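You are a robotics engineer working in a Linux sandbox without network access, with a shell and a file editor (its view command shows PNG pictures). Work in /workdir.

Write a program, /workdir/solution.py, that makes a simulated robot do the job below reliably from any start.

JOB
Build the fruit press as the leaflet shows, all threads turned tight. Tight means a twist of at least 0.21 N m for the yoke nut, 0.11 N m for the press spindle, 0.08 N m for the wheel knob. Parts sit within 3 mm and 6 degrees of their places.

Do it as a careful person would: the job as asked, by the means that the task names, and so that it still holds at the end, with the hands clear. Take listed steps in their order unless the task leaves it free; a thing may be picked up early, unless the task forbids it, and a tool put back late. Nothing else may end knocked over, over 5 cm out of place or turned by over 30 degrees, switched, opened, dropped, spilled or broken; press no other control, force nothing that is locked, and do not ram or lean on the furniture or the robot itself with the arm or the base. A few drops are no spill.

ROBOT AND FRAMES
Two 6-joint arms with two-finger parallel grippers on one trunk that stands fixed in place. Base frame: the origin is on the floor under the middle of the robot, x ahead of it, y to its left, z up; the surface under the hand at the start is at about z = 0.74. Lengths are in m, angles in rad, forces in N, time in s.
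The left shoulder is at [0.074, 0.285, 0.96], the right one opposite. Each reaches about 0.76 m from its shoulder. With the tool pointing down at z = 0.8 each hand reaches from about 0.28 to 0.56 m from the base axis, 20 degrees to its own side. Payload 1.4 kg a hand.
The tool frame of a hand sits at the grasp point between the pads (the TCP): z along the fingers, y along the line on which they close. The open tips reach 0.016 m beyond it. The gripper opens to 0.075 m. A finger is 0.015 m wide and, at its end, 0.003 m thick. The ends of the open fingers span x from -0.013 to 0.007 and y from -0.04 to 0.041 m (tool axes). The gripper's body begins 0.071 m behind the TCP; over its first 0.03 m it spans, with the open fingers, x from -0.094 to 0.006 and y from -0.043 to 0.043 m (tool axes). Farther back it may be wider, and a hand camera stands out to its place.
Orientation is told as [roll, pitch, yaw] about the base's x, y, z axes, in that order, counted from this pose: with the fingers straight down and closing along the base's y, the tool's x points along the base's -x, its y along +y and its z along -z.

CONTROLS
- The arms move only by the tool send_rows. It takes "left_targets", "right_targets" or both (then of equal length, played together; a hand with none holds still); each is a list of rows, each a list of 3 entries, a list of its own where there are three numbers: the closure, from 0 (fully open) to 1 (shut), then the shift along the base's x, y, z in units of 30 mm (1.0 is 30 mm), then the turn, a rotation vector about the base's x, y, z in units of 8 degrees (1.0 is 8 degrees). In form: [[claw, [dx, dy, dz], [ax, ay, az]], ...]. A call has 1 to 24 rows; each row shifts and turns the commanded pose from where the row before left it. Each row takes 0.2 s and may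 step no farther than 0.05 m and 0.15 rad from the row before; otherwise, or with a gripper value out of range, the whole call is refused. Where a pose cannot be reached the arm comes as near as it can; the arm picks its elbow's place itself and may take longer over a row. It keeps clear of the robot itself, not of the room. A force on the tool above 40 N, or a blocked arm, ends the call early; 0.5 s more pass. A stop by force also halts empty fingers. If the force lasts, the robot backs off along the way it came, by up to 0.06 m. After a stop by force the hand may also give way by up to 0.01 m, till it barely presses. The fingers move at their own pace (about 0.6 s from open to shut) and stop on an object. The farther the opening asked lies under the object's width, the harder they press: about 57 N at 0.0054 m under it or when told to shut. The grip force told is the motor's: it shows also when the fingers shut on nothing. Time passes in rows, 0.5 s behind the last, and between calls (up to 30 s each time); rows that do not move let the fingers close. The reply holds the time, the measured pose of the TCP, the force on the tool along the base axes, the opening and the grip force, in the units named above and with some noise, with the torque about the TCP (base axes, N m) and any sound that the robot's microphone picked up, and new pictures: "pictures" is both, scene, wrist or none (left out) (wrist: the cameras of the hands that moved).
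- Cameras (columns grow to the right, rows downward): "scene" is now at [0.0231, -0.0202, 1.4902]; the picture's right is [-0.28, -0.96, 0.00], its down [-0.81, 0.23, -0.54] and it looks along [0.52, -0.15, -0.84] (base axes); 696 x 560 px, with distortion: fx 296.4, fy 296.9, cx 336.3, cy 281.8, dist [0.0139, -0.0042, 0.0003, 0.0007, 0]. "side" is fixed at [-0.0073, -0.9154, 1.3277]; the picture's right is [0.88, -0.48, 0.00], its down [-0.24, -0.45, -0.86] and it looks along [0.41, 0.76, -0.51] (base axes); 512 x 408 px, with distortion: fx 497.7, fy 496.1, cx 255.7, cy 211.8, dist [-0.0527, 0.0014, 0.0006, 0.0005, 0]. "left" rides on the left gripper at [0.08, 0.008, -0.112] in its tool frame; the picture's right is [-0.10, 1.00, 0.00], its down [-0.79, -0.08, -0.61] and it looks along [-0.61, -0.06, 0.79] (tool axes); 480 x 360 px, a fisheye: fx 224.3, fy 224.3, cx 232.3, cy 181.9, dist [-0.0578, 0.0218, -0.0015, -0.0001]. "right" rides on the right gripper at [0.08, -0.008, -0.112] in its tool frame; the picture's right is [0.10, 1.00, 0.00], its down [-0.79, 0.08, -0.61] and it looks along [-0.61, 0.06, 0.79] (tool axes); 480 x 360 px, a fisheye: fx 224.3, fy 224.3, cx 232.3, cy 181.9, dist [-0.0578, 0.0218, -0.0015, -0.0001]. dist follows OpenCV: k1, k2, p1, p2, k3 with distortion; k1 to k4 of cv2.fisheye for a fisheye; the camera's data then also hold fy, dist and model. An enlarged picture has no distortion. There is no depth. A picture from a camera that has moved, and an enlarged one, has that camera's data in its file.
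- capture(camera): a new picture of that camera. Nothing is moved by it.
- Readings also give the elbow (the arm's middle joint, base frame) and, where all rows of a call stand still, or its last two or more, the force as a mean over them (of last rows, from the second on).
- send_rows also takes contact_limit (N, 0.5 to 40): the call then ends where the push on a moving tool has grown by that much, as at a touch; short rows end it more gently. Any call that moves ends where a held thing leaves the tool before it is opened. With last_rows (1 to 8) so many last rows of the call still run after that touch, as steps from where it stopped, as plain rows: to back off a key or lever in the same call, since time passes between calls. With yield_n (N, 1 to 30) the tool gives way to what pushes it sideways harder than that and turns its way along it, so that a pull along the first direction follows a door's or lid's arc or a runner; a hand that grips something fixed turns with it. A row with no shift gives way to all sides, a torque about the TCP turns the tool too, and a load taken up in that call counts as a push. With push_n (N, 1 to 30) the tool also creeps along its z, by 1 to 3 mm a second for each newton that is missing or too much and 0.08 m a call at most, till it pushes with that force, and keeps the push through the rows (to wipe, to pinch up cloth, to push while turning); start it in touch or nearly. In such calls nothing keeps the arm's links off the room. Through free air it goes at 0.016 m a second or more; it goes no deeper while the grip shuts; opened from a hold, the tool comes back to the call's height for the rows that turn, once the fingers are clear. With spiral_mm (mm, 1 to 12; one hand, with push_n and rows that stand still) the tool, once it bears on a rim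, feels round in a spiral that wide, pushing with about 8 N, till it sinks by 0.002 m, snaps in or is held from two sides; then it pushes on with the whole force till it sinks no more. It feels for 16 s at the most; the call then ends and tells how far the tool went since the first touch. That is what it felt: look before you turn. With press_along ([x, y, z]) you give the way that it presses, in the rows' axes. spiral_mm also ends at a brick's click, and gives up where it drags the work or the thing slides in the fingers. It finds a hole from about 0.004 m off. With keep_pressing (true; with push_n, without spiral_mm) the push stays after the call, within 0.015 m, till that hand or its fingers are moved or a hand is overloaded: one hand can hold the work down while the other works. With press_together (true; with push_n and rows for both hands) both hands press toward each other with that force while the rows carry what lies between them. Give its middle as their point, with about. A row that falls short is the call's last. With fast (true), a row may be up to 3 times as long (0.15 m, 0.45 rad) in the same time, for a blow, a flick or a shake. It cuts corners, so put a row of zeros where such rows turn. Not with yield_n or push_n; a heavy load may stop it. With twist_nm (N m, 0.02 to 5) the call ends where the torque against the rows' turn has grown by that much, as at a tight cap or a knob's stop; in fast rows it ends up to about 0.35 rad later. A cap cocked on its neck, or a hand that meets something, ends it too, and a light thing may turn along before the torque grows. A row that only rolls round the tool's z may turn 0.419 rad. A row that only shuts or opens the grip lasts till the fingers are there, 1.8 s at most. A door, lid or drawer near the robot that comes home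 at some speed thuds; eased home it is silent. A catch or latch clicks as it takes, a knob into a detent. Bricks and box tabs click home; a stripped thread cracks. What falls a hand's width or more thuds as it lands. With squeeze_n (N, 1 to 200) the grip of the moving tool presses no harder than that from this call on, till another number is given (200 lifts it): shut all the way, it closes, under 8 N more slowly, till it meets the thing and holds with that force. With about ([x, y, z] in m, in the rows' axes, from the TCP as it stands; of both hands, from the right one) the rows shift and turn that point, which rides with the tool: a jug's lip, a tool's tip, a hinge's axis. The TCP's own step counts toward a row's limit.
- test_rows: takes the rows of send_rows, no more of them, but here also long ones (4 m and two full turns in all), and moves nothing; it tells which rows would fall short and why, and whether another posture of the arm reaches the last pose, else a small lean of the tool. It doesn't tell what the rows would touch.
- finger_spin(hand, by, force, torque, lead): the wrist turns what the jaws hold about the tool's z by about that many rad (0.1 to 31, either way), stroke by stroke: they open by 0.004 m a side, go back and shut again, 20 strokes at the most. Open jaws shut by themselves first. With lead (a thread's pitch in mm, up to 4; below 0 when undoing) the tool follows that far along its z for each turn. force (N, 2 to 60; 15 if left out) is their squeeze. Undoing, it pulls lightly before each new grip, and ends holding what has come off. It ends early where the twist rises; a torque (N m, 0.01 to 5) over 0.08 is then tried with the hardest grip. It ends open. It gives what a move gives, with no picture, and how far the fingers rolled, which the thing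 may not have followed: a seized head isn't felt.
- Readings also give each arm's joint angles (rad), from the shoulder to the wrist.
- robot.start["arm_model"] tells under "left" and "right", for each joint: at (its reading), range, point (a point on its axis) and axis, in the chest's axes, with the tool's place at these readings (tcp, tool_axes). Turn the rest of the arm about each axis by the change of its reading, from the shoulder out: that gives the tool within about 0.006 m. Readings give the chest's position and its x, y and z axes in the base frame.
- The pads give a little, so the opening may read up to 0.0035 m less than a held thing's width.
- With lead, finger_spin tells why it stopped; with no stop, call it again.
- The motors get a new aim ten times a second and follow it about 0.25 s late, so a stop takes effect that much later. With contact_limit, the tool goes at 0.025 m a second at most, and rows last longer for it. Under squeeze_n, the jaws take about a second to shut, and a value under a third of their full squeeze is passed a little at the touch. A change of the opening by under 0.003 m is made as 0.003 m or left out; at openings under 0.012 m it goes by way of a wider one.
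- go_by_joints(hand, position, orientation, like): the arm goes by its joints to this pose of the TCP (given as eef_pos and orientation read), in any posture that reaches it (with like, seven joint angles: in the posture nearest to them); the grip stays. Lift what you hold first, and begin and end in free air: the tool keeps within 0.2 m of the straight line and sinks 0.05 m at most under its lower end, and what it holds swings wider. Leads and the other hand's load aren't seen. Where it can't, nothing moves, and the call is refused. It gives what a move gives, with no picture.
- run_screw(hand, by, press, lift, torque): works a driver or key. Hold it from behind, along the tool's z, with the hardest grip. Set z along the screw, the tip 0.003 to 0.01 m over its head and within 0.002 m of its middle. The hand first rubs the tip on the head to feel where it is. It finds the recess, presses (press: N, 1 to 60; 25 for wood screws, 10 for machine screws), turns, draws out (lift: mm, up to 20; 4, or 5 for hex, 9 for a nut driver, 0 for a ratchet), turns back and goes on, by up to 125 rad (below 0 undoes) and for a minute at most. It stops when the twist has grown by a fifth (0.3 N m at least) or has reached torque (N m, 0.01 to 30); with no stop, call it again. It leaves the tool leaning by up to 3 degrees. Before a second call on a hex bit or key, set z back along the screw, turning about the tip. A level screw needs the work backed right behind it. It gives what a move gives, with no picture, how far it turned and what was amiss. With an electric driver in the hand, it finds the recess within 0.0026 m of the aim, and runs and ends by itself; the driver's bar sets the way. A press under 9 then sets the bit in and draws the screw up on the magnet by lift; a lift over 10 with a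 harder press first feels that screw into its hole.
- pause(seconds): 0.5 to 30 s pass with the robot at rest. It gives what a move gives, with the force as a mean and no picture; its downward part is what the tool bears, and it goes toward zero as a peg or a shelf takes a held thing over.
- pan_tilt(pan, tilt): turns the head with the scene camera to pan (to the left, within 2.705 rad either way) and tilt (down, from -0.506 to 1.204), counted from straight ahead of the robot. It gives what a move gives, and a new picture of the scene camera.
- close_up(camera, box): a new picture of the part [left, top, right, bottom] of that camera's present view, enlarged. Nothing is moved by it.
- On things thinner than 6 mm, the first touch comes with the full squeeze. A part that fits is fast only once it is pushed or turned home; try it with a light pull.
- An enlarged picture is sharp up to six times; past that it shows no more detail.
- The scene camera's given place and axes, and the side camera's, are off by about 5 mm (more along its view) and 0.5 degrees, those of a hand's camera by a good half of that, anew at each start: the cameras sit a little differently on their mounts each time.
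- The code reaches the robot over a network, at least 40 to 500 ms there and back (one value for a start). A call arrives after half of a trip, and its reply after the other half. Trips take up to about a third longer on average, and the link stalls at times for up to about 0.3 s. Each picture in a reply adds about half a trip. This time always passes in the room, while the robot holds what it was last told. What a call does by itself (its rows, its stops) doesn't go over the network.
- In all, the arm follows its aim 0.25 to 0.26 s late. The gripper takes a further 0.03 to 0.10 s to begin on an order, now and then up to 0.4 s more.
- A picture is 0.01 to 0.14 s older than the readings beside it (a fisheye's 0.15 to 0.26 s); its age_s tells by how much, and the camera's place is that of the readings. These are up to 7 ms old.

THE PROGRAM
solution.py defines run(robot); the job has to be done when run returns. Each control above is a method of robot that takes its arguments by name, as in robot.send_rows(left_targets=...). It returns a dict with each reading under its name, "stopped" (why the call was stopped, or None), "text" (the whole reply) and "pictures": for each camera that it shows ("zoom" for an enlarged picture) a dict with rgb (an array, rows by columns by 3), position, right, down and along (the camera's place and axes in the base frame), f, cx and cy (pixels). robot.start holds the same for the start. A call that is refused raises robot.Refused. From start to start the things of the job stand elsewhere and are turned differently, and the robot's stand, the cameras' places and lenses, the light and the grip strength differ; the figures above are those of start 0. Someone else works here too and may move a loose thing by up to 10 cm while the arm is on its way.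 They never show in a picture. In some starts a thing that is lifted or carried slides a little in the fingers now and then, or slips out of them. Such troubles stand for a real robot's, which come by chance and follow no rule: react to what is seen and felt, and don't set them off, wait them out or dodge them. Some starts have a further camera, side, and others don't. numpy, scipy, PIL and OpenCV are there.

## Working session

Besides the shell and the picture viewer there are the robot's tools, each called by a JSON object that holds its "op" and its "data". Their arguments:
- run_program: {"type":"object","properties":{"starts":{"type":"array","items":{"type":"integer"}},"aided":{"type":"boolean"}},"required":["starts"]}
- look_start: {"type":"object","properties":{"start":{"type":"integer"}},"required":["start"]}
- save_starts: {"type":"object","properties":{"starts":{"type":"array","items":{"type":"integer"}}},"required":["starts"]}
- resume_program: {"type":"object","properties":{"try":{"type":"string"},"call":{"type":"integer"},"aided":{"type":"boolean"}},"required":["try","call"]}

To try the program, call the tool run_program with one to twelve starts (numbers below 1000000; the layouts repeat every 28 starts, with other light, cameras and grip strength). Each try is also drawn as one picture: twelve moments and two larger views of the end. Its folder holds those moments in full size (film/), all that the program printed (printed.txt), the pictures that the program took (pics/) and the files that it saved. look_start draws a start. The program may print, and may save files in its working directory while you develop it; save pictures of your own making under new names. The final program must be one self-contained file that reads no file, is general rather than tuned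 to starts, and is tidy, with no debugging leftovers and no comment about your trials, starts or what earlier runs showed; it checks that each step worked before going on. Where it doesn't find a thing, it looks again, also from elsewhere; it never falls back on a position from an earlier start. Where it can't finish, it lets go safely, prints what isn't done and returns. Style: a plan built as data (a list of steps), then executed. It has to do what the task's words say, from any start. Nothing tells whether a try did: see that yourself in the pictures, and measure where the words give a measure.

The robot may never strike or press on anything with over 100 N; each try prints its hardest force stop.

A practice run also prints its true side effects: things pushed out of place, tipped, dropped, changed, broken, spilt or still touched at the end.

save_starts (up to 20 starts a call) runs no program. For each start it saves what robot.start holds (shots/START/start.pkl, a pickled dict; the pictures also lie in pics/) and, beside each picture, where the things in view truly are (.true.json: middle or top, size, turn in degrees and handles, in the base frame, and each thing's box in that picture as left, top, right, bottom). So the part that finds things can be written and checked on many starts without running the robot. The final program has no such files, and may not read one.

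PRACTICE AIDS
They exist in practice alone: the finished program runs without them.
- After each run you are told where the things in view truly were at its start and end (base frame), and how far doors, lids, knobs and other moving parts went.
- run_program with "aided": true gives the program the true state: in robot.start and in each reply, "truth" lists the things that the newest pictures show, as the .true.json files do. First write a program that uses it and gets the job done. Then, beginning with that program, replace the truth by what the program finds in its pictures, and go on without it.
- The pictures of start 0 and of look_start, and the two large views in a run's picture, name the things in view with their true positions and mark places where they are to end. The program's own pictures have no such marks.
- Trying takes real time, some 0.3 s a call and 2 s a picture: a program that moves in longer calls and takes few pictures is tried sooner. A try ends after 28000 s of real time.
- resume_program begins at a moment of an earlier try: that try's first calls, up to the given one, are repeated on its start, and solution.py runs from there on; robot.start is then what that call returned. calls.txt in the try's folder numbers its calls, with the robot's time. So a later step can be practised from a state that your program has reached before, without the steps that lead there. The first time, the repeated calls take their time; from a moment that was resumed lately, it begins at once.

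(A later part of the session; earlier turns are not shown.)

```bash
cd /workdir; cat src/a_geometry.py src/b_solids.py src/c_parts.py
```

```text
"""Builds the fruit press of the leaflet with a two-armed robot.

Every part has a solid model whose edges are fitted to the pictures. The head camera finds the parts; the hand
cameras measure where a hand truly is, how a part lies in it and where it has to go. The job is a list of steps
(see make_plan); each step is checked before the next one begins.

Hand frame: origin at the grasp point, x away from the hand's camera, y along the closing line, z up the fingers.
"""
import itertools
from dataclasses import dataclass, field

import cv2
import numpy as np
from scipy.spatial import ConvexHull
from scipy.spatial.transform import Rotation

MM = 0.001
DEG = np.pi / 180
UP = np.array([0.0, 0.0, 1.0])
TABLE_Z = 0.74
HANDS = ('left', 'right')

inv = np.linalg.inv
norm = np.linalg.norm


class Failed(Exception):
    """Something that the job needs did not work."""


# ---------------------------------------------------------------- poses

def rx(a):
    c, s = np.cos(a), np.sin(a)
    return np.array([[1, 0, 0], [0, c, -s], [0, s, c]])


def ry(a):
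    c, s = np.cos(a), np.sin(a)
    return np.array([[c, 0, s], [0, 1, 0], [-s, 0, c]])


def rz(a):
    c, s = np.cos(a), np.sin(a)
    return np.array([[c, -s, 0], [s, c, 0], [0, 0, 1]])


def rexp(vector):
    return cv2.Rodrigues(np.array(vector, float))[0]


def rlog(R):
    return Rotation.from_matrix(R).as_rotvec()


def pose(p=(0, 0, 0), R=None):
    T = np.eye(4)
    T[:3, 3] = p
    if R is not None:
        T[:3, :3] = R
    return T


def flat(x, y, yaw=0.0, z=TABLE_Z):
    return pose((x, y, z), rz(yaw))


def shifted(T, by):
    return pose(T[:3, 3] + by, T[:3, :3])


def raised(T, by):
    return shifted(T, UP * by)


def apply(T, points):
    return np.asarray(points, float) @ T[:3, :3].T + T[:3, 3]


def offset(twist):
    return pose(twist[:3], rexp(twist[3:]))


def twist_of(T):
    return np.r_[T[:3, 3], rlog(T[:3, :3])]


def adjoint(T):
    """Turns a small twist in the frame T into one in the frame that T is given in."""
    R = T[:3, :3]
    return np.block([[R, np.cross(T[:3, 3], R.T).T], [np.zeros((3, 3)), R]])


def blend(A, B, share):
    turn = rlog(B[:3, :3] @ A[:3, :3].T)
    return pose(A[:3, 3] + share * (B[:3, 3] - A[:3, 3]), rexp(share * turn) @ A[:3, :3])


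def yaw_of(T):
    return np.arctan2(T[1, 0] - T[0, 1], T[0, 0] + T[1, 1])


def tilt_of(T):
    return np.arccos(np.clip(T[2, 2], -1, 1))


def wrap(angle, period=2 * np.pi):
    return (angle + period / 2) % period - period / 2


def heading(angle):
    return np.array([np.cos(angle), np.sin(angle), 0.0])


def bearing(vector):
    return np.arctan2(vector[1], vector[0])


# ---------------------------------------------------------------- arm kinematics
# Joints, alike for both arms: azimuth, shoulder, elbow, wrist pitch, wrist side tilt, roll.

SHOULDER = {'left': np.array([0.06, 0.3, 0.96]), 'right': np.array([0.06, -0.3, 0.96])}
WRIST = np.array([0.044, 0.0, 0.1663])
UPPER_ARM, FOREARM, FOREARM_BEND, WRIST_LINK = 0.264, np.hypot(0.245, 0.06), np.arctan2(0.245, 0.06), 0.074
STRAIGHT_ELBOW = np.pi / 2 - FOREARM_BEND
JOINT_LOW = np.array([-2.58, -1.5359, STRAIGHT_ELBOW + 0.15, -1.5359, -1.5359, -2.0595])
JOINT_HIGH = np.array([2.58, 2.0595, 3.0543, 1.5359, 1.5359, 2.0595])


def chain(hand, q):
    """The hand's pose, and a point on and the direction of each joint's axis."""
    turn, pitch = rz(q[0]), q[1] + q[2] + q[3] - np.pi
    shoulder = SHOULDER[hand] + turn @ [0.02, 0, 0]
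    elbow = shoulder + turn @ ry(q[1]) @ UP * UPPER_ARM
    knuckle = elbow + turn @ ry(q[1] + q[2] - STRAIGHT_ELBOW) @ UP * FOREARM
    link = turn @ ry(pitch)
    wrist = knuckle - link[:, 2] * WRIST_LINK
    R = link @ rx(q[4]) @ rz(q[5])
    points = np.array([SHOULDER[hand], shoulder, elbow, knuckle, wrist, wrist])
    axes = np.array([UP, turn[:, 1], turn[:, 1], turn[:, 1], link[:, 0], R[:, 2]])
    return pose(wrist - R @ WRIST, R), points, axes


def forward(hand, q):
    return chain(hand, q)[0]


def jacobian(hand, q):
    """How the grasp point moves and the hand turns with each joint, in the base's axes."""
    T, points, axes = chain(hand, q)
    return np.vstack([np.cross(axes, T[:3, 3] - points).T, axes.T])


def inverse(hand, T):
    """Joint angles for one or many poses of the hand; beyond the arm's length the elbow comes out bent backwards."""
    wrist = T[..., :3, 3] + T[..., :3, :3] @ WRIST - SHOULDER[hand]
    azimuth = np.arctan2(wrist[..., 1], wrist[..., 0])
    c, s = np.cos(azimuth)[..., None], np.sin(azimuth)[..., None]
    outward, across = c * T[..., 0, :3] + s * T[..., 1, :3], c * T[..., 1, :3] - s * T[..., 0, :3]
    pitch = np.arctan2(outward[..., 2], T[..., 2, 2])
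    x = np.hypot(wrist[..., 0], wrist[..., 1]) - 0.02 + WRIST_LINK * np.sin(pitch)
    z = wrist[..., 2] + WRIST_LINK * np.cos(pitch)
    cosine = (x * x + z * z - UPPER_ARM ** 2 - FOREARM ** 2) / (2 * UPPER_ARM * FOREARM)
    bend = np.arccos(np.clip(cosine, -1, 1)) - np.sqrt(np.maximum(2 * cosine - 2, 0))
    shoulder = np.arctan2(x, z) - np.arctan2(FOREARM * np.sin(bend), UPPER_ARM + FOREARM * np.cos(bend))
    elbow = bend + STRAIGHT_ELBOW
    return np.stack([azimuth, shoulder, elbow, pitch + np.pi - shoulder - elbow,
                     -np.arcsin(np.clip(across[..., 2], -1, 1)), np.arctan2(across[..., 0], across[..., 1])], -1)


def joint_room(q):
    """How far the nearest joint is from its end (rad); below zero out of reach."""
    return np.minimum(q - JOINT_LOW, JOINT_HIGH - q).min(-1)

# ---------------------------------------------------------------- solid models (given in mm, kept in m)

EDGE_STEP = 1.2 * MM


def polygon(corners, apothem, phase=0.0):
    """A regular polygon; one of its sides faces the direction phase."""
    angles = phase + (np.arange(corners) + 0.5) * 2 * np.pi / corners
    return np.c_[np.cos(angles), np.sin(angles)] * apothem / np.cos(np.pi / corners)


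def rectangle(length, width):
    return np.array([[1, 1], [-1, 1], [-1, -1], [1, -1]]) * [length / 2, width / 2]


def at(x=0.0, y=0.0, z=0.0, R=None):
    return pose(np.array([x, y, z]) * MM, R)


def line_points(a, b):
    count = max(1, int(norm(b - a) / EDGE_STEP))
    points = a + np.outer((np.arange(count) + 0.5) / count, b - a)
    return np.c_[points, np.tile((b - a) / norm(b - a), (count, 1))]


def outline_points(outline, z):
    if np.isscalar(outline):
        count = max(12, int(2 * np.pi * outline / EDGE_STEP))
        angles = np.arange(count) * 2 * np.pi / count
        c, s = np.cos(angles), np.sin(angles)
        return np.c_[outline * c, outline * s, np.full(count, z), -s, c, np.zeros(count)]
    corners = np.c_[outline, np.full(len(outline), z)]
    return np.vstack([line_points(a, b) for a, b in zip(corners, np.roll(corners, -1, 0))])


def side_planes(outline, inscribed):
    if np.isscalar(outline):
        corners = 12 if outline < 10 * MM else 32
        outline = polygon(corners, outline * (np.cos(np.pi / corners) if inscribed else 1))
    along = np.roll(outline, -1, 0) - outline
    normals = np.c_[along[:, 1], -along[:, 0]] / norm(along, axis=1, keepdims=True)
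    return np.c_[normals, np.zeros(len(outline)), -(normals * outline).sum(1)]


@dataclass
class Solid:
    """A convex body less an optional convex hole, both as planes (n, d) with n.p + d < 0 inside."""
    planes: np.ndarray
    hole: np.ndarray
    edges: np.ndarray        # rows of a point and a direction, on edges that show in pictures
    skin: np.ndarray         # points on its surface
    barrel: tuple = None     # ends and radius of a round side, whose outline depends on the view

    def __post_init__(self):
        self.centre = (self.skin.min(0) + self.skin.max(0)) / 2
        self.radius = norm(self.skin - self.centre, axis=1).max()

    def mark(self, radius, places):
        """Adds the edges of round holes that only need to be seen."""
        rim = outline_points(radius * MM, 0)
        self.edges = np.vstack([self.edges] + [np.c_[apply(place, rim[:, :3]), rim[:, 3:]] for place in places])

    def moved(self, T):
        edges = np.c_[apply(T, self.edges[:, :3]), self.edges[:, 3:] @ T[:3, :3].T]
        return Solid(self.planes @ inv(T), None if self.hole is None else self.hole @ inv(T), edges,
                     apply(T, self.skin), self.barrel and (*apply(T, self.barrel[:2]), self.barrel[2]))

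    def depth(self, points):
        """About how deep the points lie inside; below zero outside."""
        depth = -(points @ self.planes[:, :3].T + self.planes[:, 3]).max(1)
        return depth if self.hole is None else np.minimum(depth, (points @ self.hole[:, :3].T + self.hole[:, 3]).max(1))

    def heights(self, T, x, y):
        """With the solid at T: the height of its top over the points (x, y), or -inf where it is not."""
        def sides(planes):
            planes = planes @ inv(T)
            return x[..., None] * planes[:, 0] + y[..., None] * planes[:, 1] + planes[:, 3], planes[:, 2]
        level, slope = sides(self.planes)
        z = -level / np.where(np.abs(slope) < 1e-6, 1e-6, slope)
        top = np.where(slope > -1e-6, z, np.inf).min(-1)
        there = top > np.where(slope <= -1e-6, z, -np.inf).max(-1)
        if self.hole is not None and abs(T[2, 2]) > 0.99:
            level, slope = sides(self.hole)
            there &= (level + np.where(there, top, 0)[..., None] * slope).max(-1) > 0
        return np.where(there, top, -np.inf)

    def hides(self, points, eye):
        """Which of the points it hides from the eye."""
        def span(planes, margin):
            start = points @ planes[:, :3].T + planes[:, 3] + margin
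            rate = planes[:, :3] @ eye + planes[:, 3] + margin - start
            crossing = -start / np.where(np.abs(rate) < 1e-9, 1e-9, rate)
            return (np.where(rate <= -1e-9, crossing, 0).max(1).clip(0),
                    np.where(rate > -1e-9, crossing, 1).min(1).clip(max=1))
        enter, leave = span(self.planes, 0.15 * MM)
        inside = (leave - enter).clip(0)
        if self.hole is not None:
            hole_enter, hole_leave = span(self.hole, -0.15 * MM)
            inside -= (np.minimum(leave, hole_leave) - np.maximum(enter, hole_enter)).clip(0)
        return inside * norm(points - eye, axis=1) > 0.1 * MM


def prism(outline, z0, z1, hole=None, place=None, show='tbsTBS'):
    """An upright prism of a polygon or a circle (its radius).

    show names the edges to look for in pictures: top, bottom and side, in capitals those of the hole."""
    z0, z1 = z0 * MM, z1 * MM
    edges, skin, barrel = [np.zeros((0, 6))], [], None
    for shape, letters in ((outline, 'tbs'), (hole, 'TBS')):
        if shape is None:
            continue
        shape = shape * MM
        edges += [outline_points(shape, z) for z, letter in zip((z1, z0), letters) if letter in show]
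        skin += [outline_points(shape, z)[::3, :3] for z in np.linspace(z0, z1, 2 + int((z1 - z0) / 0.006))]
        if letters[2] in show and not np.isscalar(shape):
            edges += [line_points(np.r_[corner, z0], np.r_[corner, z1]) for corner in shape]
        elif letters[2] == 's' and 's' in show:
            barrel = (UP * z0, UP * z1, shape)
    planes = np.vstack([side_planes(outline * MM, True), [0, 0, 1, -z1], [0, 0, -1, z0]])
    solid = Solid(planes, None if hole is None else side_planes(hole * MM, False), np.vstack(edges), np.vstack(skin),
                  barrel)
    return solid if place is None else solid.moved(place)


def hull(corners):
    """The convex hull of the corners, with no edges to look for."""
    corners = np.array(corners, float) * MM
    planes = np.unique(ConvexHull(corners).equations.round(7), axis=0)
    skin = np.vstack([line_points(a, b)[::4, :3] for a, b in itertools.combinations(corners, 2)] + [corners])
    skin = skin[(skin @ planes[:, :3].T + planes[:, 3]).max(1) > -0.2 * MM]
    skin = skin[np.unique((skin / 0.004).round(), axis=0, return_index=True)[1]]
    return Solid(planes, None, np.zeros((0, 6)), np.vstack([skin, corners]))


def wire(corners):
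    """A line through the corners that shows in pictures and hides nothing."""
    edges = np.vstack([line_points(a * MM, b * MM) for a, b in zip(corners, corners[1:])])
    return Solid(np.array([[0.0, 0, 0, 1]]), None, edges, edges[:, :3])


class Shape:
    """A rigid union of solids. Its origin is the middle of its foot."""

    def __init__(self, solids):
        self.solids = solids
        self.edges = np.vstack([solid.edges for solid in solids])
        self.skin = np.vstack([solid.skin for solid in solids])
        self.centre = (self.skin.min(0) + self.skin.max(0)) / 2
        self.radius = norm(self.skin - self.centre, axis=1).max()
        self.height = self.skin[:, 2].max()

    def cloud(self, step):
        """Points all over its surface, about that far apart."""
        grid = np.stack(np.meshgrid(*map(np.arange, self.skin.min(0) + 1e-4, self.skin.max(0), [step] * 3)), -1)
        grid = grid.reshape(-1, 3)
        depth = np.max([solid.depth(grid) for solid in self.solids], 0)
        points = np.vstack([self.skin[::-1], grid[(depth > 0) & (depth < step)]])
        return points[np.unique((points / step * 1.3).round(), axis=0, return_index=True)[1]]

    def edges_from(self, eye):
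        rows = [self.edges]
        for low, high, radius in (solid.barrel for solid in self.solids if solid.barrel):
            axis = (high - low) / norm(high - low)
            toward = eye - low - axis * np.dot(eye - low, axis)
            cosine = radius / max(norm(toward), 1e-9)
            if cosine < 0.7:
                toward /= norm(toward)
                for side in (-1, 1):
                    out = radius * (cosine * toward + side * np.sqrt(1 - cosine ** 2) * np.cross(axis, toward))
                    rows.append(line_points(low + out, high + out))
        return np.vstack(rows)

    def hides(self, points, eye):
        rays = points - eye
        rays /= norm(rays, axis=1, keepdims=True)
        hidden = np.zeros(len(points), bool)

        def passing(thing, among):
            toward = thing.centre - eye
            return among[toward @ toward - (rays[among] @ toward) ** 2 < thing.radius ** 2]
        near = passing(self, np.arange(len(points)))
        for solid in self.solids if len(near) else ():
            some = passing(solid, near[~hidden[near]])
            if len(some):
                hidden[some] = solid.hides(points[some], eye)
        return hidden


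# ---------------------------------------------------------------- the parts (mm)

POST_X, POST_SHOULDER, STUD_TOP, DISH_FLOOR = 94.2, 145.0, 172.0, 21.5
SIEVE_FLOOR, SIEVE_TOP, STAVE_RING, STAVE_LENGTH = 4.0, 17.5, 49.3, 76.0
HOOP_SKIRT, BLOCK_TOP, CAP_SOCKET, YOKE_TOP, BUSH_TOP = 12.0, 84.0, 10.0, 16.0, 24.0
HEX_FOOT, HEX_TOP, SQUARE_TOP, SPINDLE_TOP, WHEEL_TOP = 60.0, 80.0, 90.0, 103.0, 12.0
RACK_FLOOR, HOLDER_FLOOR = 8.0, 7.0

# log(red / green) and log(blue / green), less the table's; how far they may stray; how pale they may get
COLOURS = {'table': (0, 0, 0.12, 0), 'cream': (0.14, -0.23, 0.07, 0.7), 'steel': (0.12, -0.13, 0.05, 0.8),
           'green': (-0.42, -0.25, 0.2, 0.5), 'wood': (0.41, -0.52, 0.11, 0.55), 'brown': (0.42, -0.33, 0.12, 0.6),
           'copper': (0.62, -0.55, 0.14, 0.4), 'brass': (0.32, -1.1, 0.17, 0.35), 'red': (1.4, -0.3, 0.3, 0.45),
           'black': (0.1, -0.1, 0.12, 0.7)}


def around(count, place, phase=0.0):
    """Copies of a place, evenly turned about z."""
    return [at(R=rz(phase + 2 * np.pi * k / count)) @ place for k in range(count)]


def base_shape():
    """Which of its two like sides bears the spout is left open."""
    solids = [prism(79.8, 18.5, 33, 75.1, show='tT'), prism(75.1, 3, DISH_FLOOR, show='t')]
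    solids += [prism(rectangle(4.4, 11), DISH_FLOOR, 25.6, place=place, show='tb')
               for place in around(4, at(64.4), np.pi / 4)]
    for side in around(2, at()):
        solids += [prism(5, 0, 22, place=side @ at(0, -80, 17, rx(np.pi / 2)), show=''),
                   prism(rectangle(31.4, 28.5), 0, 20.8, place=side @ at(93.7), show='tb'),
                   prism(7.4, 20.8, POST_SHOULDER, place=side @ at(POST_X)),
                   prism(3.8, POST_SHOULDER, STUD_TOP, place=side @ at(POST_X), show='ts')]
    return Shape(solids)


def sieve_shape():
    side = np.array([[44.5, 12.4], [53.5, 12.4]])
    wedge = np.vstack([side, (side * [1, -1] @ rz(np.pi / 5)[:2, :2].T)[::-1]])
    solids = [prism(60.6, 0, SIEVE_FLOOR, show='t'),
              prism(polygon(10, 56.6), SIEVE_FLOOR, SIEVE_TOP, polygon(10, 55.4), show='tbsT'),
              prism(polygon(10, 44.2), SIEVE_FLOOR, SIEVE_TOP, polygon(10, 43), show='tTBS')]
    solids += [prism(wedge, SIEVE_FLOOR, 16, place=place, show='t') for place in around(10, at())]
    solids[0].mark(1.6, [place for ring in (1, 2, 3) for place in around(6 * ring, at(10.95 * ring, z=SIEVE_FLOOR))])
    return Shape(solids)


def rack_shape():
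    return Shape([prism(rectangle(95.7, 272.4), 0, RACK_FLOOR, show='b'),
                  prism(rectangle(46.5, 272.4), RACK_FLOOR, 23.7, show='ts')]
                 + [prism(rectangle(14.9, 272.4), RACK_FLOOR, 23.7, place=place, show='ts')
                    for place in around(2, at(40.4))])


def yoke_shape():
    bar = prism(rectangle(214.3, 26), 0, YOKE_TOP)
    bar.mark(4.4, around(2, at(POST_X, z=YOKE_TOP)))
    return Shape([bar, prism(12.6, YOKE_TOP, BUSH_TOP, 8.8, show='tbsT')])


def spindle_shape():
    return Shape([prism(5.5, 0, 30, show='bs'), prism(6.8, 30, HEX_FOOT, show='bs'),
                  prism(polygon(6, 11), HEX_FOOT, HEX_TOP), prism(rectangle(10, 10), HEX_TOP, SQUARE_TOP),
                  prism(3, SQUARE_TOP, SPINDLE_TOP)])


def wheel_shape():
    return Shape([prism(45, 0, WHEEL_TOP, 36), prism(rectangle(19, 19), 0, WHEEL_TOP, rectangle(11, 11))]
                 + [prism(rectangle(27, 7), 2, 10, place=place, show='tb') for place in around(4, at(22.7))])


def pinch(x, y, z, axis_deg, width):
    """A place for the pads: a frame between them whose y is the closing line, and the width there."""
    return at(x, y, z, rz((axis_deg - 90) * DEG)), width * MM


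@dataclass(eq=False)
class Kind:
    """What is known of a part before it is seen."""
    name: str
    shape: Shape
    colours: tuple
    looks: int               # turns about z at which it looks the same; 0 where it is round
    folds: int               # turns about z at which it fits the hand and its place
    pinches: tuple = ()
    twins: int = 1           # further turns at which it looks much the same
    rests: tuple = ()        # how it may lie after a fall


BASE = Kind('base', base_shape(), ('cream', 'green'), 2, 2,
            tuple(pinch(*77.5 * heading(angle * DEG)[:2], 31, angle, 4.7) for angle in range(30, 151, 10)), 2)
SIEVE = Kind('sieve', sieve_shape(), ('steel',), 2, 10, (pinch(49.8, 0, 15, 0, 13.6),), 5)
STAVE = Kind('stave', Shape([prism(rectangle(7.8, 23.6), 0, STAVE_LENGTH)]), ('wood',), 2, 2,
             (pinch(0, 0, 69, 0, 8),))
HOOP = Kind('hoop', Shape([prism(polygon(10, 58.6), HOOP_SKIRT, 15, polygon(10, 45.9), show='tTB'),
                           prism(polygon(10, 58.6), 0, HOOP_SKIRT, polygon(10, 55), show='bs')]),
            ('steel',), 10, 10, (pinch(52.2, 0, 13, 0, 12.7),))
BLOCK = Kind('block', Shape([prism(40.1, 0, 13.5), prism(13.8, 13.5, BLOCK_TOP)]), ('wood',), 0, 24,
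             (pinch(0, 0, 76, 0, 27.6),))
CAP = Kind('cap', Shape([prism(17.1, 0, 17)]), ('copper',), 0, 24, (pinch(0, 0, 12, 0, 34.2),))
YOKE = Kind('yoke', yoke_shape(), ('green', 'brass'), 2, 2, (pinch(0, 0, 11, 90, 26),))
NUT = Kind('nut', Shape([prism(14.9, 0, 13.6, 4.1, show='tbsT')]), ('brass',), 0, 24, (pinch(0, 0, 11, 0, 29.8),))
SPINDLE = Kind('spindle', spindle_shape(), ('steel',), 2, 6, (pinch(0, 0, 70, 0, 22),), 12)
WHEEL = Kind('wheel', wheel_shape(), ('red',), 4, 4, (pinch(28.6, 28.6, 11, 45, 9),))
KNOB = Kind('knob', Shape([prism(13.1, 0, 14.2), prism(9, 13.2, 14.2, show='t')]), ('black',), 0, 24,
            (pinch(0, 0, 11, 0, 26.2),))
RACK = Kind('rack', rack_shape(), ('brown', 'wood'), 2, 2)
HOLDER = Kind('holder', Shape([prism(rectangle(61, 61), 0, HOLDER_FLOOR, show='tb'),
                               prism(15.5, HOLDER_FLOOR, 34, 6.8, show='tbsT')]), ('brown',), 4, 4)

RACK_SLOTS = [at(row, 55 * k, RACK_FLOOR) for row in (-28.1, 28.1) for k in range(-2, 3)]
```

```bash
cd /workdir; cat src/d_vision.py src/e_survey.py
```

```text
# ---------------------------------------------------------------- pictures

class View:
    """A picture with its camera."""

    def __init__(self, picture):
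        self.rgb = picture['rgb']
        self.size = np.array(self.rgb.shape[1::-1])
        self.focal = np.array([picture['f'], picture.get('fy', picture['f'])])
        self.centre = np.array([picture['cx'], picture['cy']])
        self.model, self.dist = picture.get('model'), picture.get('dist')
        u, _, v = np.linalg.svd(np.c_[picture['right'], picture['down'], picture['along']])
        self.pose = pose(picture['position'], u @ v)
        smooth = cv2.GaussianBlur(self.rgb.astype(np.float32), (0, 0), 0.7)
        self.gx = cv2.Sobel(smooth, cv2.CV_32F, 1, 0, scale=1 / 8)
        self.gy = cv2.Sobel(smooth, cv2.CV_32F, 0, 1, scale=1 / 8)
        self.faint = max(1.5, 1.7 * np.median(np.sqrt((self.gx ** 2 + self.gy ** 2).sum(2))[::3, ::3]))
        self._edge_maps = None

    def _pixels(self, local):
        k = self.dist
        if self.model == 'fisheye':
            r = norm(local[..., :2], axis=-1, keepdims=True) + 1e-12
            angle = np.arctan2(r, local[..., 2:])
            plane = local[..., :2] / r * angle * np.polyval([*k[::-1], 1], angle ** 2)
        else:
            plane = local[..., :2] / np.maximum(local[..., 2:], 1e-3)
            if self.model == 'radial':
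                a, b = plane[..., :1], plane[..., 1:]
                r2 = np.minimum(a * a + b * b, 3)
                plane = plane * (1 + k[0] * r2 + k[1] * r2 * r2) + np.concatenate(
                    [2 * k[2] * a * b + k[3] * (r2 + 2 * a * a), k[2] * (r2 + 2 * b * b) + 2 * k[3] * a * b], -1)
        return plane * self.focal + self.centre

    def project(self, points):
        return self._pixels((np.asarray(points, float) - self.pose[:3, 3]) @ self.pose[:3, :3])

    def slopes(self, points):
        """The points' pixels, and how these move with the points (n by 2 by 3)."""
        pixels = self.project(points)
        return pixels, np.stack([(self.project(points + step) - pixels) / 1e-5 for step in np.eye(3) * 1e-5], -1)

    def inside(self, pixels, border=3):
        within = ((pixels >= border) & (pixels <= self.size - 1 - border)).all(-1)
        if self.model == 'fisheye':
            within &= norm((pixels - self.centre) / self.focal, axis=-1) < 1.02
        return within

    def colours(self, pixels):
        where = np.clip(np.round(pixels).astype(int), 0, self.size - 1)
        return self.rgb[where[..., 1], where[..., 0]].astype(float)

    def _strength(self, across2, along2):
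        power = np.maximum(across2 - 2 * along2, 0)
        return power / (power + 4 * self.faint ** 2) * (power > self.faint ** 2)

    def edges_across(self, pixels, normals, reach, keep=4):
        """The strongest edges on a line through each pixel: their offsets along the normal, and strengths."""
        steps = np.arange(-reach - 1, reach + 1.01, 0.5, dtype=np.float32)
        grid = (pixels[:, None] + steps[:, None] * normals[:, None]).astype(np.float32)
        gx, gy = (cv2.remap(g, grid, None, cv2.INTER_CUBIC) for g in (self.gx, self.gy))
        nx, ny = normals[:, :1, None].astype(np.float32), normals[:, 1:, None].astype(np.float32)
        across, along = ((gx * nx + gy * ny) ** 2).sum(2), ((gy * nx - gx * ny) ** 2).sum(2)
        before, here, after = across[:, :-2], across[:, 1:-1], across[:, 2:]
        strength = self._strength(here, along[:, 1:-1]) * ((here >= before) & (here > after))
        where = steps[1:-1] + 0.25 * (after - before) / np.maximum(2 * here - before - after, 1e-6)
        best = np.argsort(-strength * (1 - 0.3 * (steps[1:-1] / reach) ** 2), 1)[:, :keep]
        return np.take_along_axis(where, best, 1).clip(-99, 99), np.take_along_axis(strength, best, 1)

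    def edge_maps(self):
        """For eight directions, how much each pixel's neighbourhood stands out by an edge across that direction."""
        if self._edge_maps is None:
            xx, xy, yy = (self.gx ** 2).sum(2), (self.gx * self.gy).sum(2), (self.gy ** 2).sum(2)
            maps = []
            for angle in np.arange(8) * np.pi / 8:
                c, s = np.float32(np.cos(angle)), np.float32(np.sin(angle))
                across = c * c * xx + 2 * c * s * xy + s * s * yy
                edges = self._strength(across, 1.5 * (xx + yy - across)).astype(np.float32)
                near = cv2.GaussianBlur(cv2.dilate(edges, np.ones((3, 3))), (0, 0), 1.0)
                maps.append(near - 0.5 * cv2.blur(near, (21, 21)))
            self._edge_maps = np.pad(np.array(maps), ((0, 0), (1, 1), (1, 1)))
        return self._edge_maps


# ---------------------------------------------------------------- fitting models to a picture

@dataclass(eq=False)
class Freedom:
    """How far something may lie from where it is thought to be: columns of spread are twists in the pivot frame."""
    pivot: np.ndarray
    spread: np.ndarray

    def motion(self, amounts):
        return self.pivot @ offset(self.spread @ amounts) @ inv(self.pivot)

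    def rates(self, points):
        """How the points move with each column (n by 3 by columns)."""
        shifts, turns = self.pivot[:3, :3] @ self.spread[:3], self.pivot[:3, :3] @ self.spread[3:]
        return shifts + np.cross(turns.T, (points - self.pivot[:3, 3])[:, None]).transpose(0, 2, 1)


def freedom(pivot, shift_mm, turn_deg):
    spread = np.diag(np.r_[np.broadcast_to(shift_mm, 3) * MM, np.broadcast_to(turn_deg, 3) * DEG])
    return Freedom(pivot, spread[:, spread.any(0)])


@dataclass(eq=False)
class Item:
    """A shape in a fit. It moves with its freedoms; one that rides on the hand keeps its place in the picture."""
    shape: Shape
    pose: np.ndarray
    freedoms: tuple = ()
    rides: bool = False
    seen: int = 0            # edge points in view
    match: float = 0.0       # share of them that lie on an edge of the picture


def hidden(points, eye, items):
    """Which points the items hide from the eye."""
    behind = np.zeros(len(points), bool)
    for item in items:
        back = inv(item.pose)
        behind[~behind] = item.shape.hides(apply(back, points[~behind]), apply(back, eye))
    return behind


class Fit:
    """Moves a camera and some items, within their freedoms, till the items' edges lie on those of a picture."""
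    SPACING = 3.0            # px between edge points
    NOISE = 1.2              # px; allows for errors that neighbouring points share

    def __init__(self, view, items, camera=None, screens=()):
        self.view, self.items, self.camera, self.screens = view, items, camera, list(screens)
        self.columns, count = {}, 0
        for free in ([camera] if camera else []) + [f for item in items for f in item.freedoms]:
            if free not in self.columns:
                self.columns[free] = slice(count, count + free.spread.shape[1])
                count += free.spread.shape[1]
        self.amounts, self.covariance, self.score = np.zeros(count), np.eye(count), 0.0

    def moved(self, free):
        return free.motion(self.amounts[self.columns[free]]) if free else np.eye(4)

    def pose_of(self, item):
        """The item's fitted pose; for one that rides, as it would be with the camera unmoved."""
        T = item.pose
        for free in item.freedoms[::-1]:
            T = self.moved(free) @ T
        return T

    def _apparent(self, item):
        return self.pose_of(item) if item.rides else inv(self.moved(self.camera)) @ self.pose_of(item)

    def _sample(self):
        """Picks the edge points that are in view."""
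        eye, poses = self.view.pose[:3, 3], [self._apparent(item) for item in self.items + self.screens]
        local, owner = [], []
        for index, (item, T) in enumerate(zip(self.items, poses)):
            edges = item.shape.edges_from(apply(inv(T), eye))
            scale = self.view.focal[0] / norm(apply(T, item.shape.centre) - eye)
            edges = edges[::max(1, int(round(self.SPACING / (scale * EDGE_STEP))))]
            points = apply(T, edges[:, :3])
            rays = (points - eye) / norm(points - eye, axis=1, keepdims=True)
            good = self.view.inside(self.view.project(points)) & (rays @ self.view.pose[:3, 2] > 0.2)
            good &= np.abs((rays * (edges[:, 3:] @ T[:3, :3].T)).sum(1)) < 0.96
            local.append(edges[good])
            owner.append(np.full(good.sum(), index))
        self.local, self.owner = np.vstack(local), np.concatenate(owner)
        visible = ~hidden(self._points()[0], eye, [Item(item.shape, T) for item, T in zip(self.items + self.screens, poses)])
        self.local, self.owner = self.local[visible], self.owner[visible]
        return len(self.owner) >= 8

    def count(self):
        """How many edge points are in view."""
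        self._sample()
        return len(self.owner)

    def _points(self):
        poses = np.array([self._apparent(item) for item in self.items])[self.owner]
        return (np.einsum('nij,nj->ni', poses[:, :3, :3], self.local[:, :3]) + poses[:, :3, 3],
                np.einsum('nij,nj->ni', poses[:, :3, :3], self.local[:, 3:]))

    def _linearise(self):
        """The points' pixels, the edges' normals there, and how the pixels move with the amounts."""
        points, directions = self._points()
        pixels, slopes = self.view.slopes(points)
        along = np.einsum('nij,nj->ni', slopes, directions)
        normals = np.c_[-along[:, 1], along[:, 0]] / (norm(along, axis=1, keepdims=True) + 1e-12)
        rates = np.zeros((len(points), 3, len(self.amounts)))
        camera = self.moved(self.camera)
        for index, item in enumerate(self.items):
            mine = np.flatnonzero(self.owner == index)
            for free in item.freedoms if len(mine) else ():
                rates[mine, :, self.columns[free]] = (free.rates(points[mine]) if item.rides else
                                                      camera[:3, :3].T @ free.rates(apply(camera, points[mine])))
        if self.camera:
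            fixed = ~np.array([item.rides for item in self.items])[self.owner]
            rates[fixed, :, self.columns[self.camera]] = -self.camera.rates(points[fixed])
        return pixels, normals, slopes @ rates

    def refine(self, reaches=(5, 2.5), resample=True):
        """Pulls the edges onto those of the picture, from as many pixels away as the first reach."""
        for reach in reaches:
            if resample and not self._sample():
                self.score = 0.0
                for item in self.items:
                    item.seen, item.match = 0, 0.0
                return self
            pixels, normals, rates = self._linearise()
            where, strength = self.view.edges_across(pixels, normals, reach)
            J, start = np.einsum('ni,nik->nk', normals, rates), self.amounts.copy()
            for width in np.geomspace(reach / 1.7, 0.7, 7):
                misses = where - (J @ (self.amounts - start))[:, None]
                pull = strength * np.exp(-0.5 * (misses / width) ** 2)
                weight = pull.sum(1) / (pull.sum(1) + 0.15) / max(self.NOISE, width) ** 2
                miss = (pull * misses).sum(1) / (pull.sum(1) + 1e-9)
                information = J.T @ (J * weight[:, None]) + np.eye(len(start))
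                self.amounts = self.amounts + np.linalg.solve(information, J.T @ (weight * miss) - self.amounts)
        self.covariance = inv(information)
        misses = where - (J @ (self.amounts - start))[:, None]
        self.hits = (np.minimum(2 * strength, 1) * np.exp(-0.5 * (misses / 0.9) ** 2)).max(1)
        self.score = self.hits.sum() - 0.25 * len(self.hits) - 0.5 * self.amounts @ self.amounts
        for index, item in enumerate(self.items):
            mine = self.hits[self.owner == index]
            item.seen, item.match = len(mine), mine.mean() if len(mine) else 0.0
        return self

    def search(self, tries=4, budget=12000):
        """Tries a grid over the freedoms that move the picture most, then refines the best places."""
        if not self._sample():
            return self.refine()
        pixels, normals, rates = (a[::max(1, len(self.owner) // 350)] for a in self._linearise())
        _, sizes, ways = np.linalg.svd(rates.reshape(-1, len(self.amounts)) / np.sqrt(len(pixels)), False)
        step = 2.0
        while np.prod(2 * np.floor(3 * sizes / step) + 1) > budget:
            step *= 1.1
        counts = np.floor(3 * sizes / step).astype(int)
        used = np.flatnonzero(counts)
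        if not len(used):
            return self.refine()
        grid = np.array(list(itertools.product(*(range(-n, n + 1) for n in counts[used]))), float)
        grid = grid[norm(grid * step / sizes[used], axis=1) < 3.3]
        amounts = grid * step / sizes[used] @ ways[used]
        shifts = (rates @ ways[used].T * step / sizes[used]).astype(np.float32) @ grid.T.astype(np.float32)
        columns, rows = (np.clip(shifts[:, k] + (pixels[:, k, None] + 1.5).astype(np.float32), 0,
                                 self.view.size[k] + 1).astype(np.int32) for k in (0, 1))
        direction = np.round(np.arctan2(normals[:, 1], normals[:, 0]) / (np.pi / 8)).astype(int) % 8
        scores = self.view.edge_maps()[direction[:, None], rows, columns].mean(0) - 0.002 * (amounts ** 2).sum(1)
        start, results, top = self.amounts, [], scores.max()
        for _ in range(tries):
            best = scores.argmax()
            if results and scores[best] < 0.7 * top:
                break
            self.amounts = start + amounts[best]
            self.refine((max(4, 1.5 * step), 2.5), resample=False)
            results.append((self.score, self.amounts))
            scores[norm(grid - grid[best], axis=1) < 2.5] = -9
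        self.amounts = max(results, key=lambda result: result[0])[1]
        return self.refine((3, 2))

    def doubt(self, item, point):
        """The uncertainty (m) of a point of an item, given in its frame, as seen from the camera."""
        where = apply(self._apparent(item), point)[None]
        rates = np.zeros((3, len(self.amounts)))
        for free in item.freedoms:
            rates[:, self.columns[free]] = free.rates(where)[0]
        if self.camera and not item.rides:
            rates[:, self.columns[self.camera]] = -self.camera.rates(where)[0]
        return np.sqrt(np.linalg.eigvalsh(rates @ self.covariance @ rates.T)[-1])



# ---------------------------------------------------------------- finding things in a wide picture

def ground_grid(step, z=TABLE_Z):
    """Points on the table's plane, as far as any arm reaches."""
    x, y = np.meshgrid(np.arange(0.08, 0.9, step), np.arange(-0.8, 0.8, step), indexing='ij')
    points = np.c_[x.ravel(), y.ravel(), np.full(x.size, z)]
    return points[np.min([norm(points[:, :2] - SHOULDER[hand][:2], axis=1) for hand in HANDS], 0) < 0.8]


def stitched(tiles):
    """One picture out of enlarged pictures from one place."""
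    f = np.mean([tile['f'] for tile in tiles])
    boxes = np.array([(np.array([[0, 0], tile['rgb'].shape[1::-1]]) - [tile['cx'], tile['cy']]) * f / tile['f']
                      for tile in tiles])
    low = boxes[:, 0].min(0)
    size = tuple((boxes[:, 1].max(0) - low).astype(int).tolist())
    rgb = np.zeros((size[1], size[0], 3), np.uint8)
    for tile, box in zip(tiles, boxes):
        warp = np.c_[np.eye(2) * f / tile['f'], box[0] - low]
        cv2.warpAffine(tile['rgb'], warp, size, rgb, cv2.INTER_CUBIC, cv2.BORDER_TRANSPARENT)
    return {**tiles[0], 'rgb': rgb, 'f': f, 'cx': -low[0], 'cy': -low[1]}


class Palette:
    """The colours of a picture, counted from that of the table, which is what most of the work area shows."""

    def __init__(self, view):
        self.masks = {}
        logs = np.log(cv2.GaussianBlur(view.rgb.astype(np.float32), (0, 0), 1.0) + 3)
        self.chroma, self.light = logs[..., [0, 2]] - logs[..., 1:2], logs[..., 1]
        pixels = view.project(ground_grid(0.008))
        columns, rows = pixels[view.inside(pixels)].round().astype(int).T
        lit = self.light[rows, columns] > np.percentile(self.light[rows, columns], 80) - 0.6
        chroma, light = self.chroma[rows, columns][lit], self.light[rows, columns][lit]
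        blueness = chroma[:, 1] - chroma[:, 0]
        table = np.abs(blueness - np.percentile(blueness, 80)) < 0.07
        self.chroma -= np.median(chroma[table], 0)
        self.light -= np.median(light[table])

    def mask(self, names):
        """How much each pixel is like one of these colours, which bright light may bleach."""
        if not self.masks.keys() >= set(names):
            for name in set(names) - self.masks.keys():
                colour, spread = np.float32(COLOURS[name][:2]), COLOURS[name][2]
                strength = np.clip(self.chroma @ colour / max(colour @ colour, 1e-6), COLOURS[name][3], 1.3)
                stray = ((self.chroma - strength[..., None] * colour) ** 2).sum(2)
                self.masks[name] = np.exp(-0.5 * stray / (spread * (0.5 + 0.5 * strength)) ** 2)
                if name == 'black':
                    self.masks[name] *= self.light < cv2.blur(self.light, (61, 61)) - 0.3
        return np.max([self.masks[name] for name in names], 0)


def outline_from_above(shape, rest):
    """Edge points, points on the top, and points on the table around it, for a shape that lies in the pose rest."""
    edges = np.c_[apply(rest, shape.edges[:, :3]), shape.edges[:, 3:] @ rest[:3, :3].T]
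    eye = apply(inv(rest), UP * 5)
    edges = edges[~shape.hides(shape.edges[:, :3], eye) & (np.abs(edges[:, 5]) < 0.7)]
    skin = apply(rest, shape.skin)
    low, high = skin.min(0)[:2] - 0.012, skin.max(0)[:2] + 0.012
    x, y = np.random.default_rng(0).uniform(low, high, (1500, 2)).T
    z = np.max([solid.heights(rest, x, y) for solid in shape.solids], 0)
    tops, beside = np.c_[x, y, z][z > 0], np.c_[x, y, 0 * x][z <= 0]
    return edges[np.linspace(0, len(edges) - 1, 70).astype(int)], tops[:40], beside[:25]


def candidates(view, mask, shape, rest, looks, places, count=4):
    """The likeliest poses of a shape on the table, by its colour's mask and by the picture's edges."""
    edges, tops, beside = outline_from_above(shape, rest)
    reach = norm(tops[:, :2], axis=1).max()
    turns = [rz(yaw) for yaw in (np.arange(0, 2 * np.pi / looks, min(0.25, 0.005 / reach)) if looks else [0])]
    places = places[view.inside(view.project(places))]
    if not len(places):
        return []
    maps, mask = view.edge_maps(), np.pad(mask, 1)

    def scores(places, turns, by_edges):
        pixels, slopes = (a.astype(np.float32) for a in view.slopes(places))

        def cells(points):
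            where = (slopes.reshape(-1, 3) @ points.T.astype(np.float32)).reshape(len(places), 2, -1) + pixels[..., None]
            return tuple(np.clip(where[:, k] + 1.5, 0, view.size[k] + 1).astype(np.int32) for k in (1, 0))
        rows = []
        for turn in turns:
            rows.append(0.4 * mask[cells(tops @ turn.T)].mean(1) - 0.4 * mask[cells(beside @ turn.T)].mean(1))
            if by_edges:
                along = slopes @ turn @ edges[:, 3:].T
                direction = np.round(np.arctan2(along[:, 0], -along[:, 1]) / (np.pi / 8)).astype(int) % 8
                rows[-1] += maps[(direction, *cells(edges[:, :3] @ turn.T))].mean(1)
        return np.array(rows)
    places = places[np.argsort(-scores(places, turns[::4], False).max(0))[:500]]
    places = (places[:, None] + np.array(list(itertools.product((-2, 2), (-2, 2), (0,)))) * MM).reshape(-1, 3)
    table, found = scores(places, turns, True), []
    for _ in range(count):
        turn, place = np.unravel_index(table.argmax(), table.shape)
        found.append(pose(places[place], turns[turn]) @ rest)
        table[:, norm(places - places[place], axis=1) < min(0.5 * reach, 0.012)] = -9
    return found


def colour_share(view, mask, shape, T, rest, screens):
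    """How much of the visible top of a shape at T has its colour."""
    points = apply(T @ inv(rest), outline_from_above(shape, rest)[1])
    pixels = view.project(points[~hidden(points, view.pose[:3, 3], screens)])
    return mask[tuple(pixels[view.inside(pixels)].round().astype(int).T[::-1])].sum() / max(len(pixels), 10)
```

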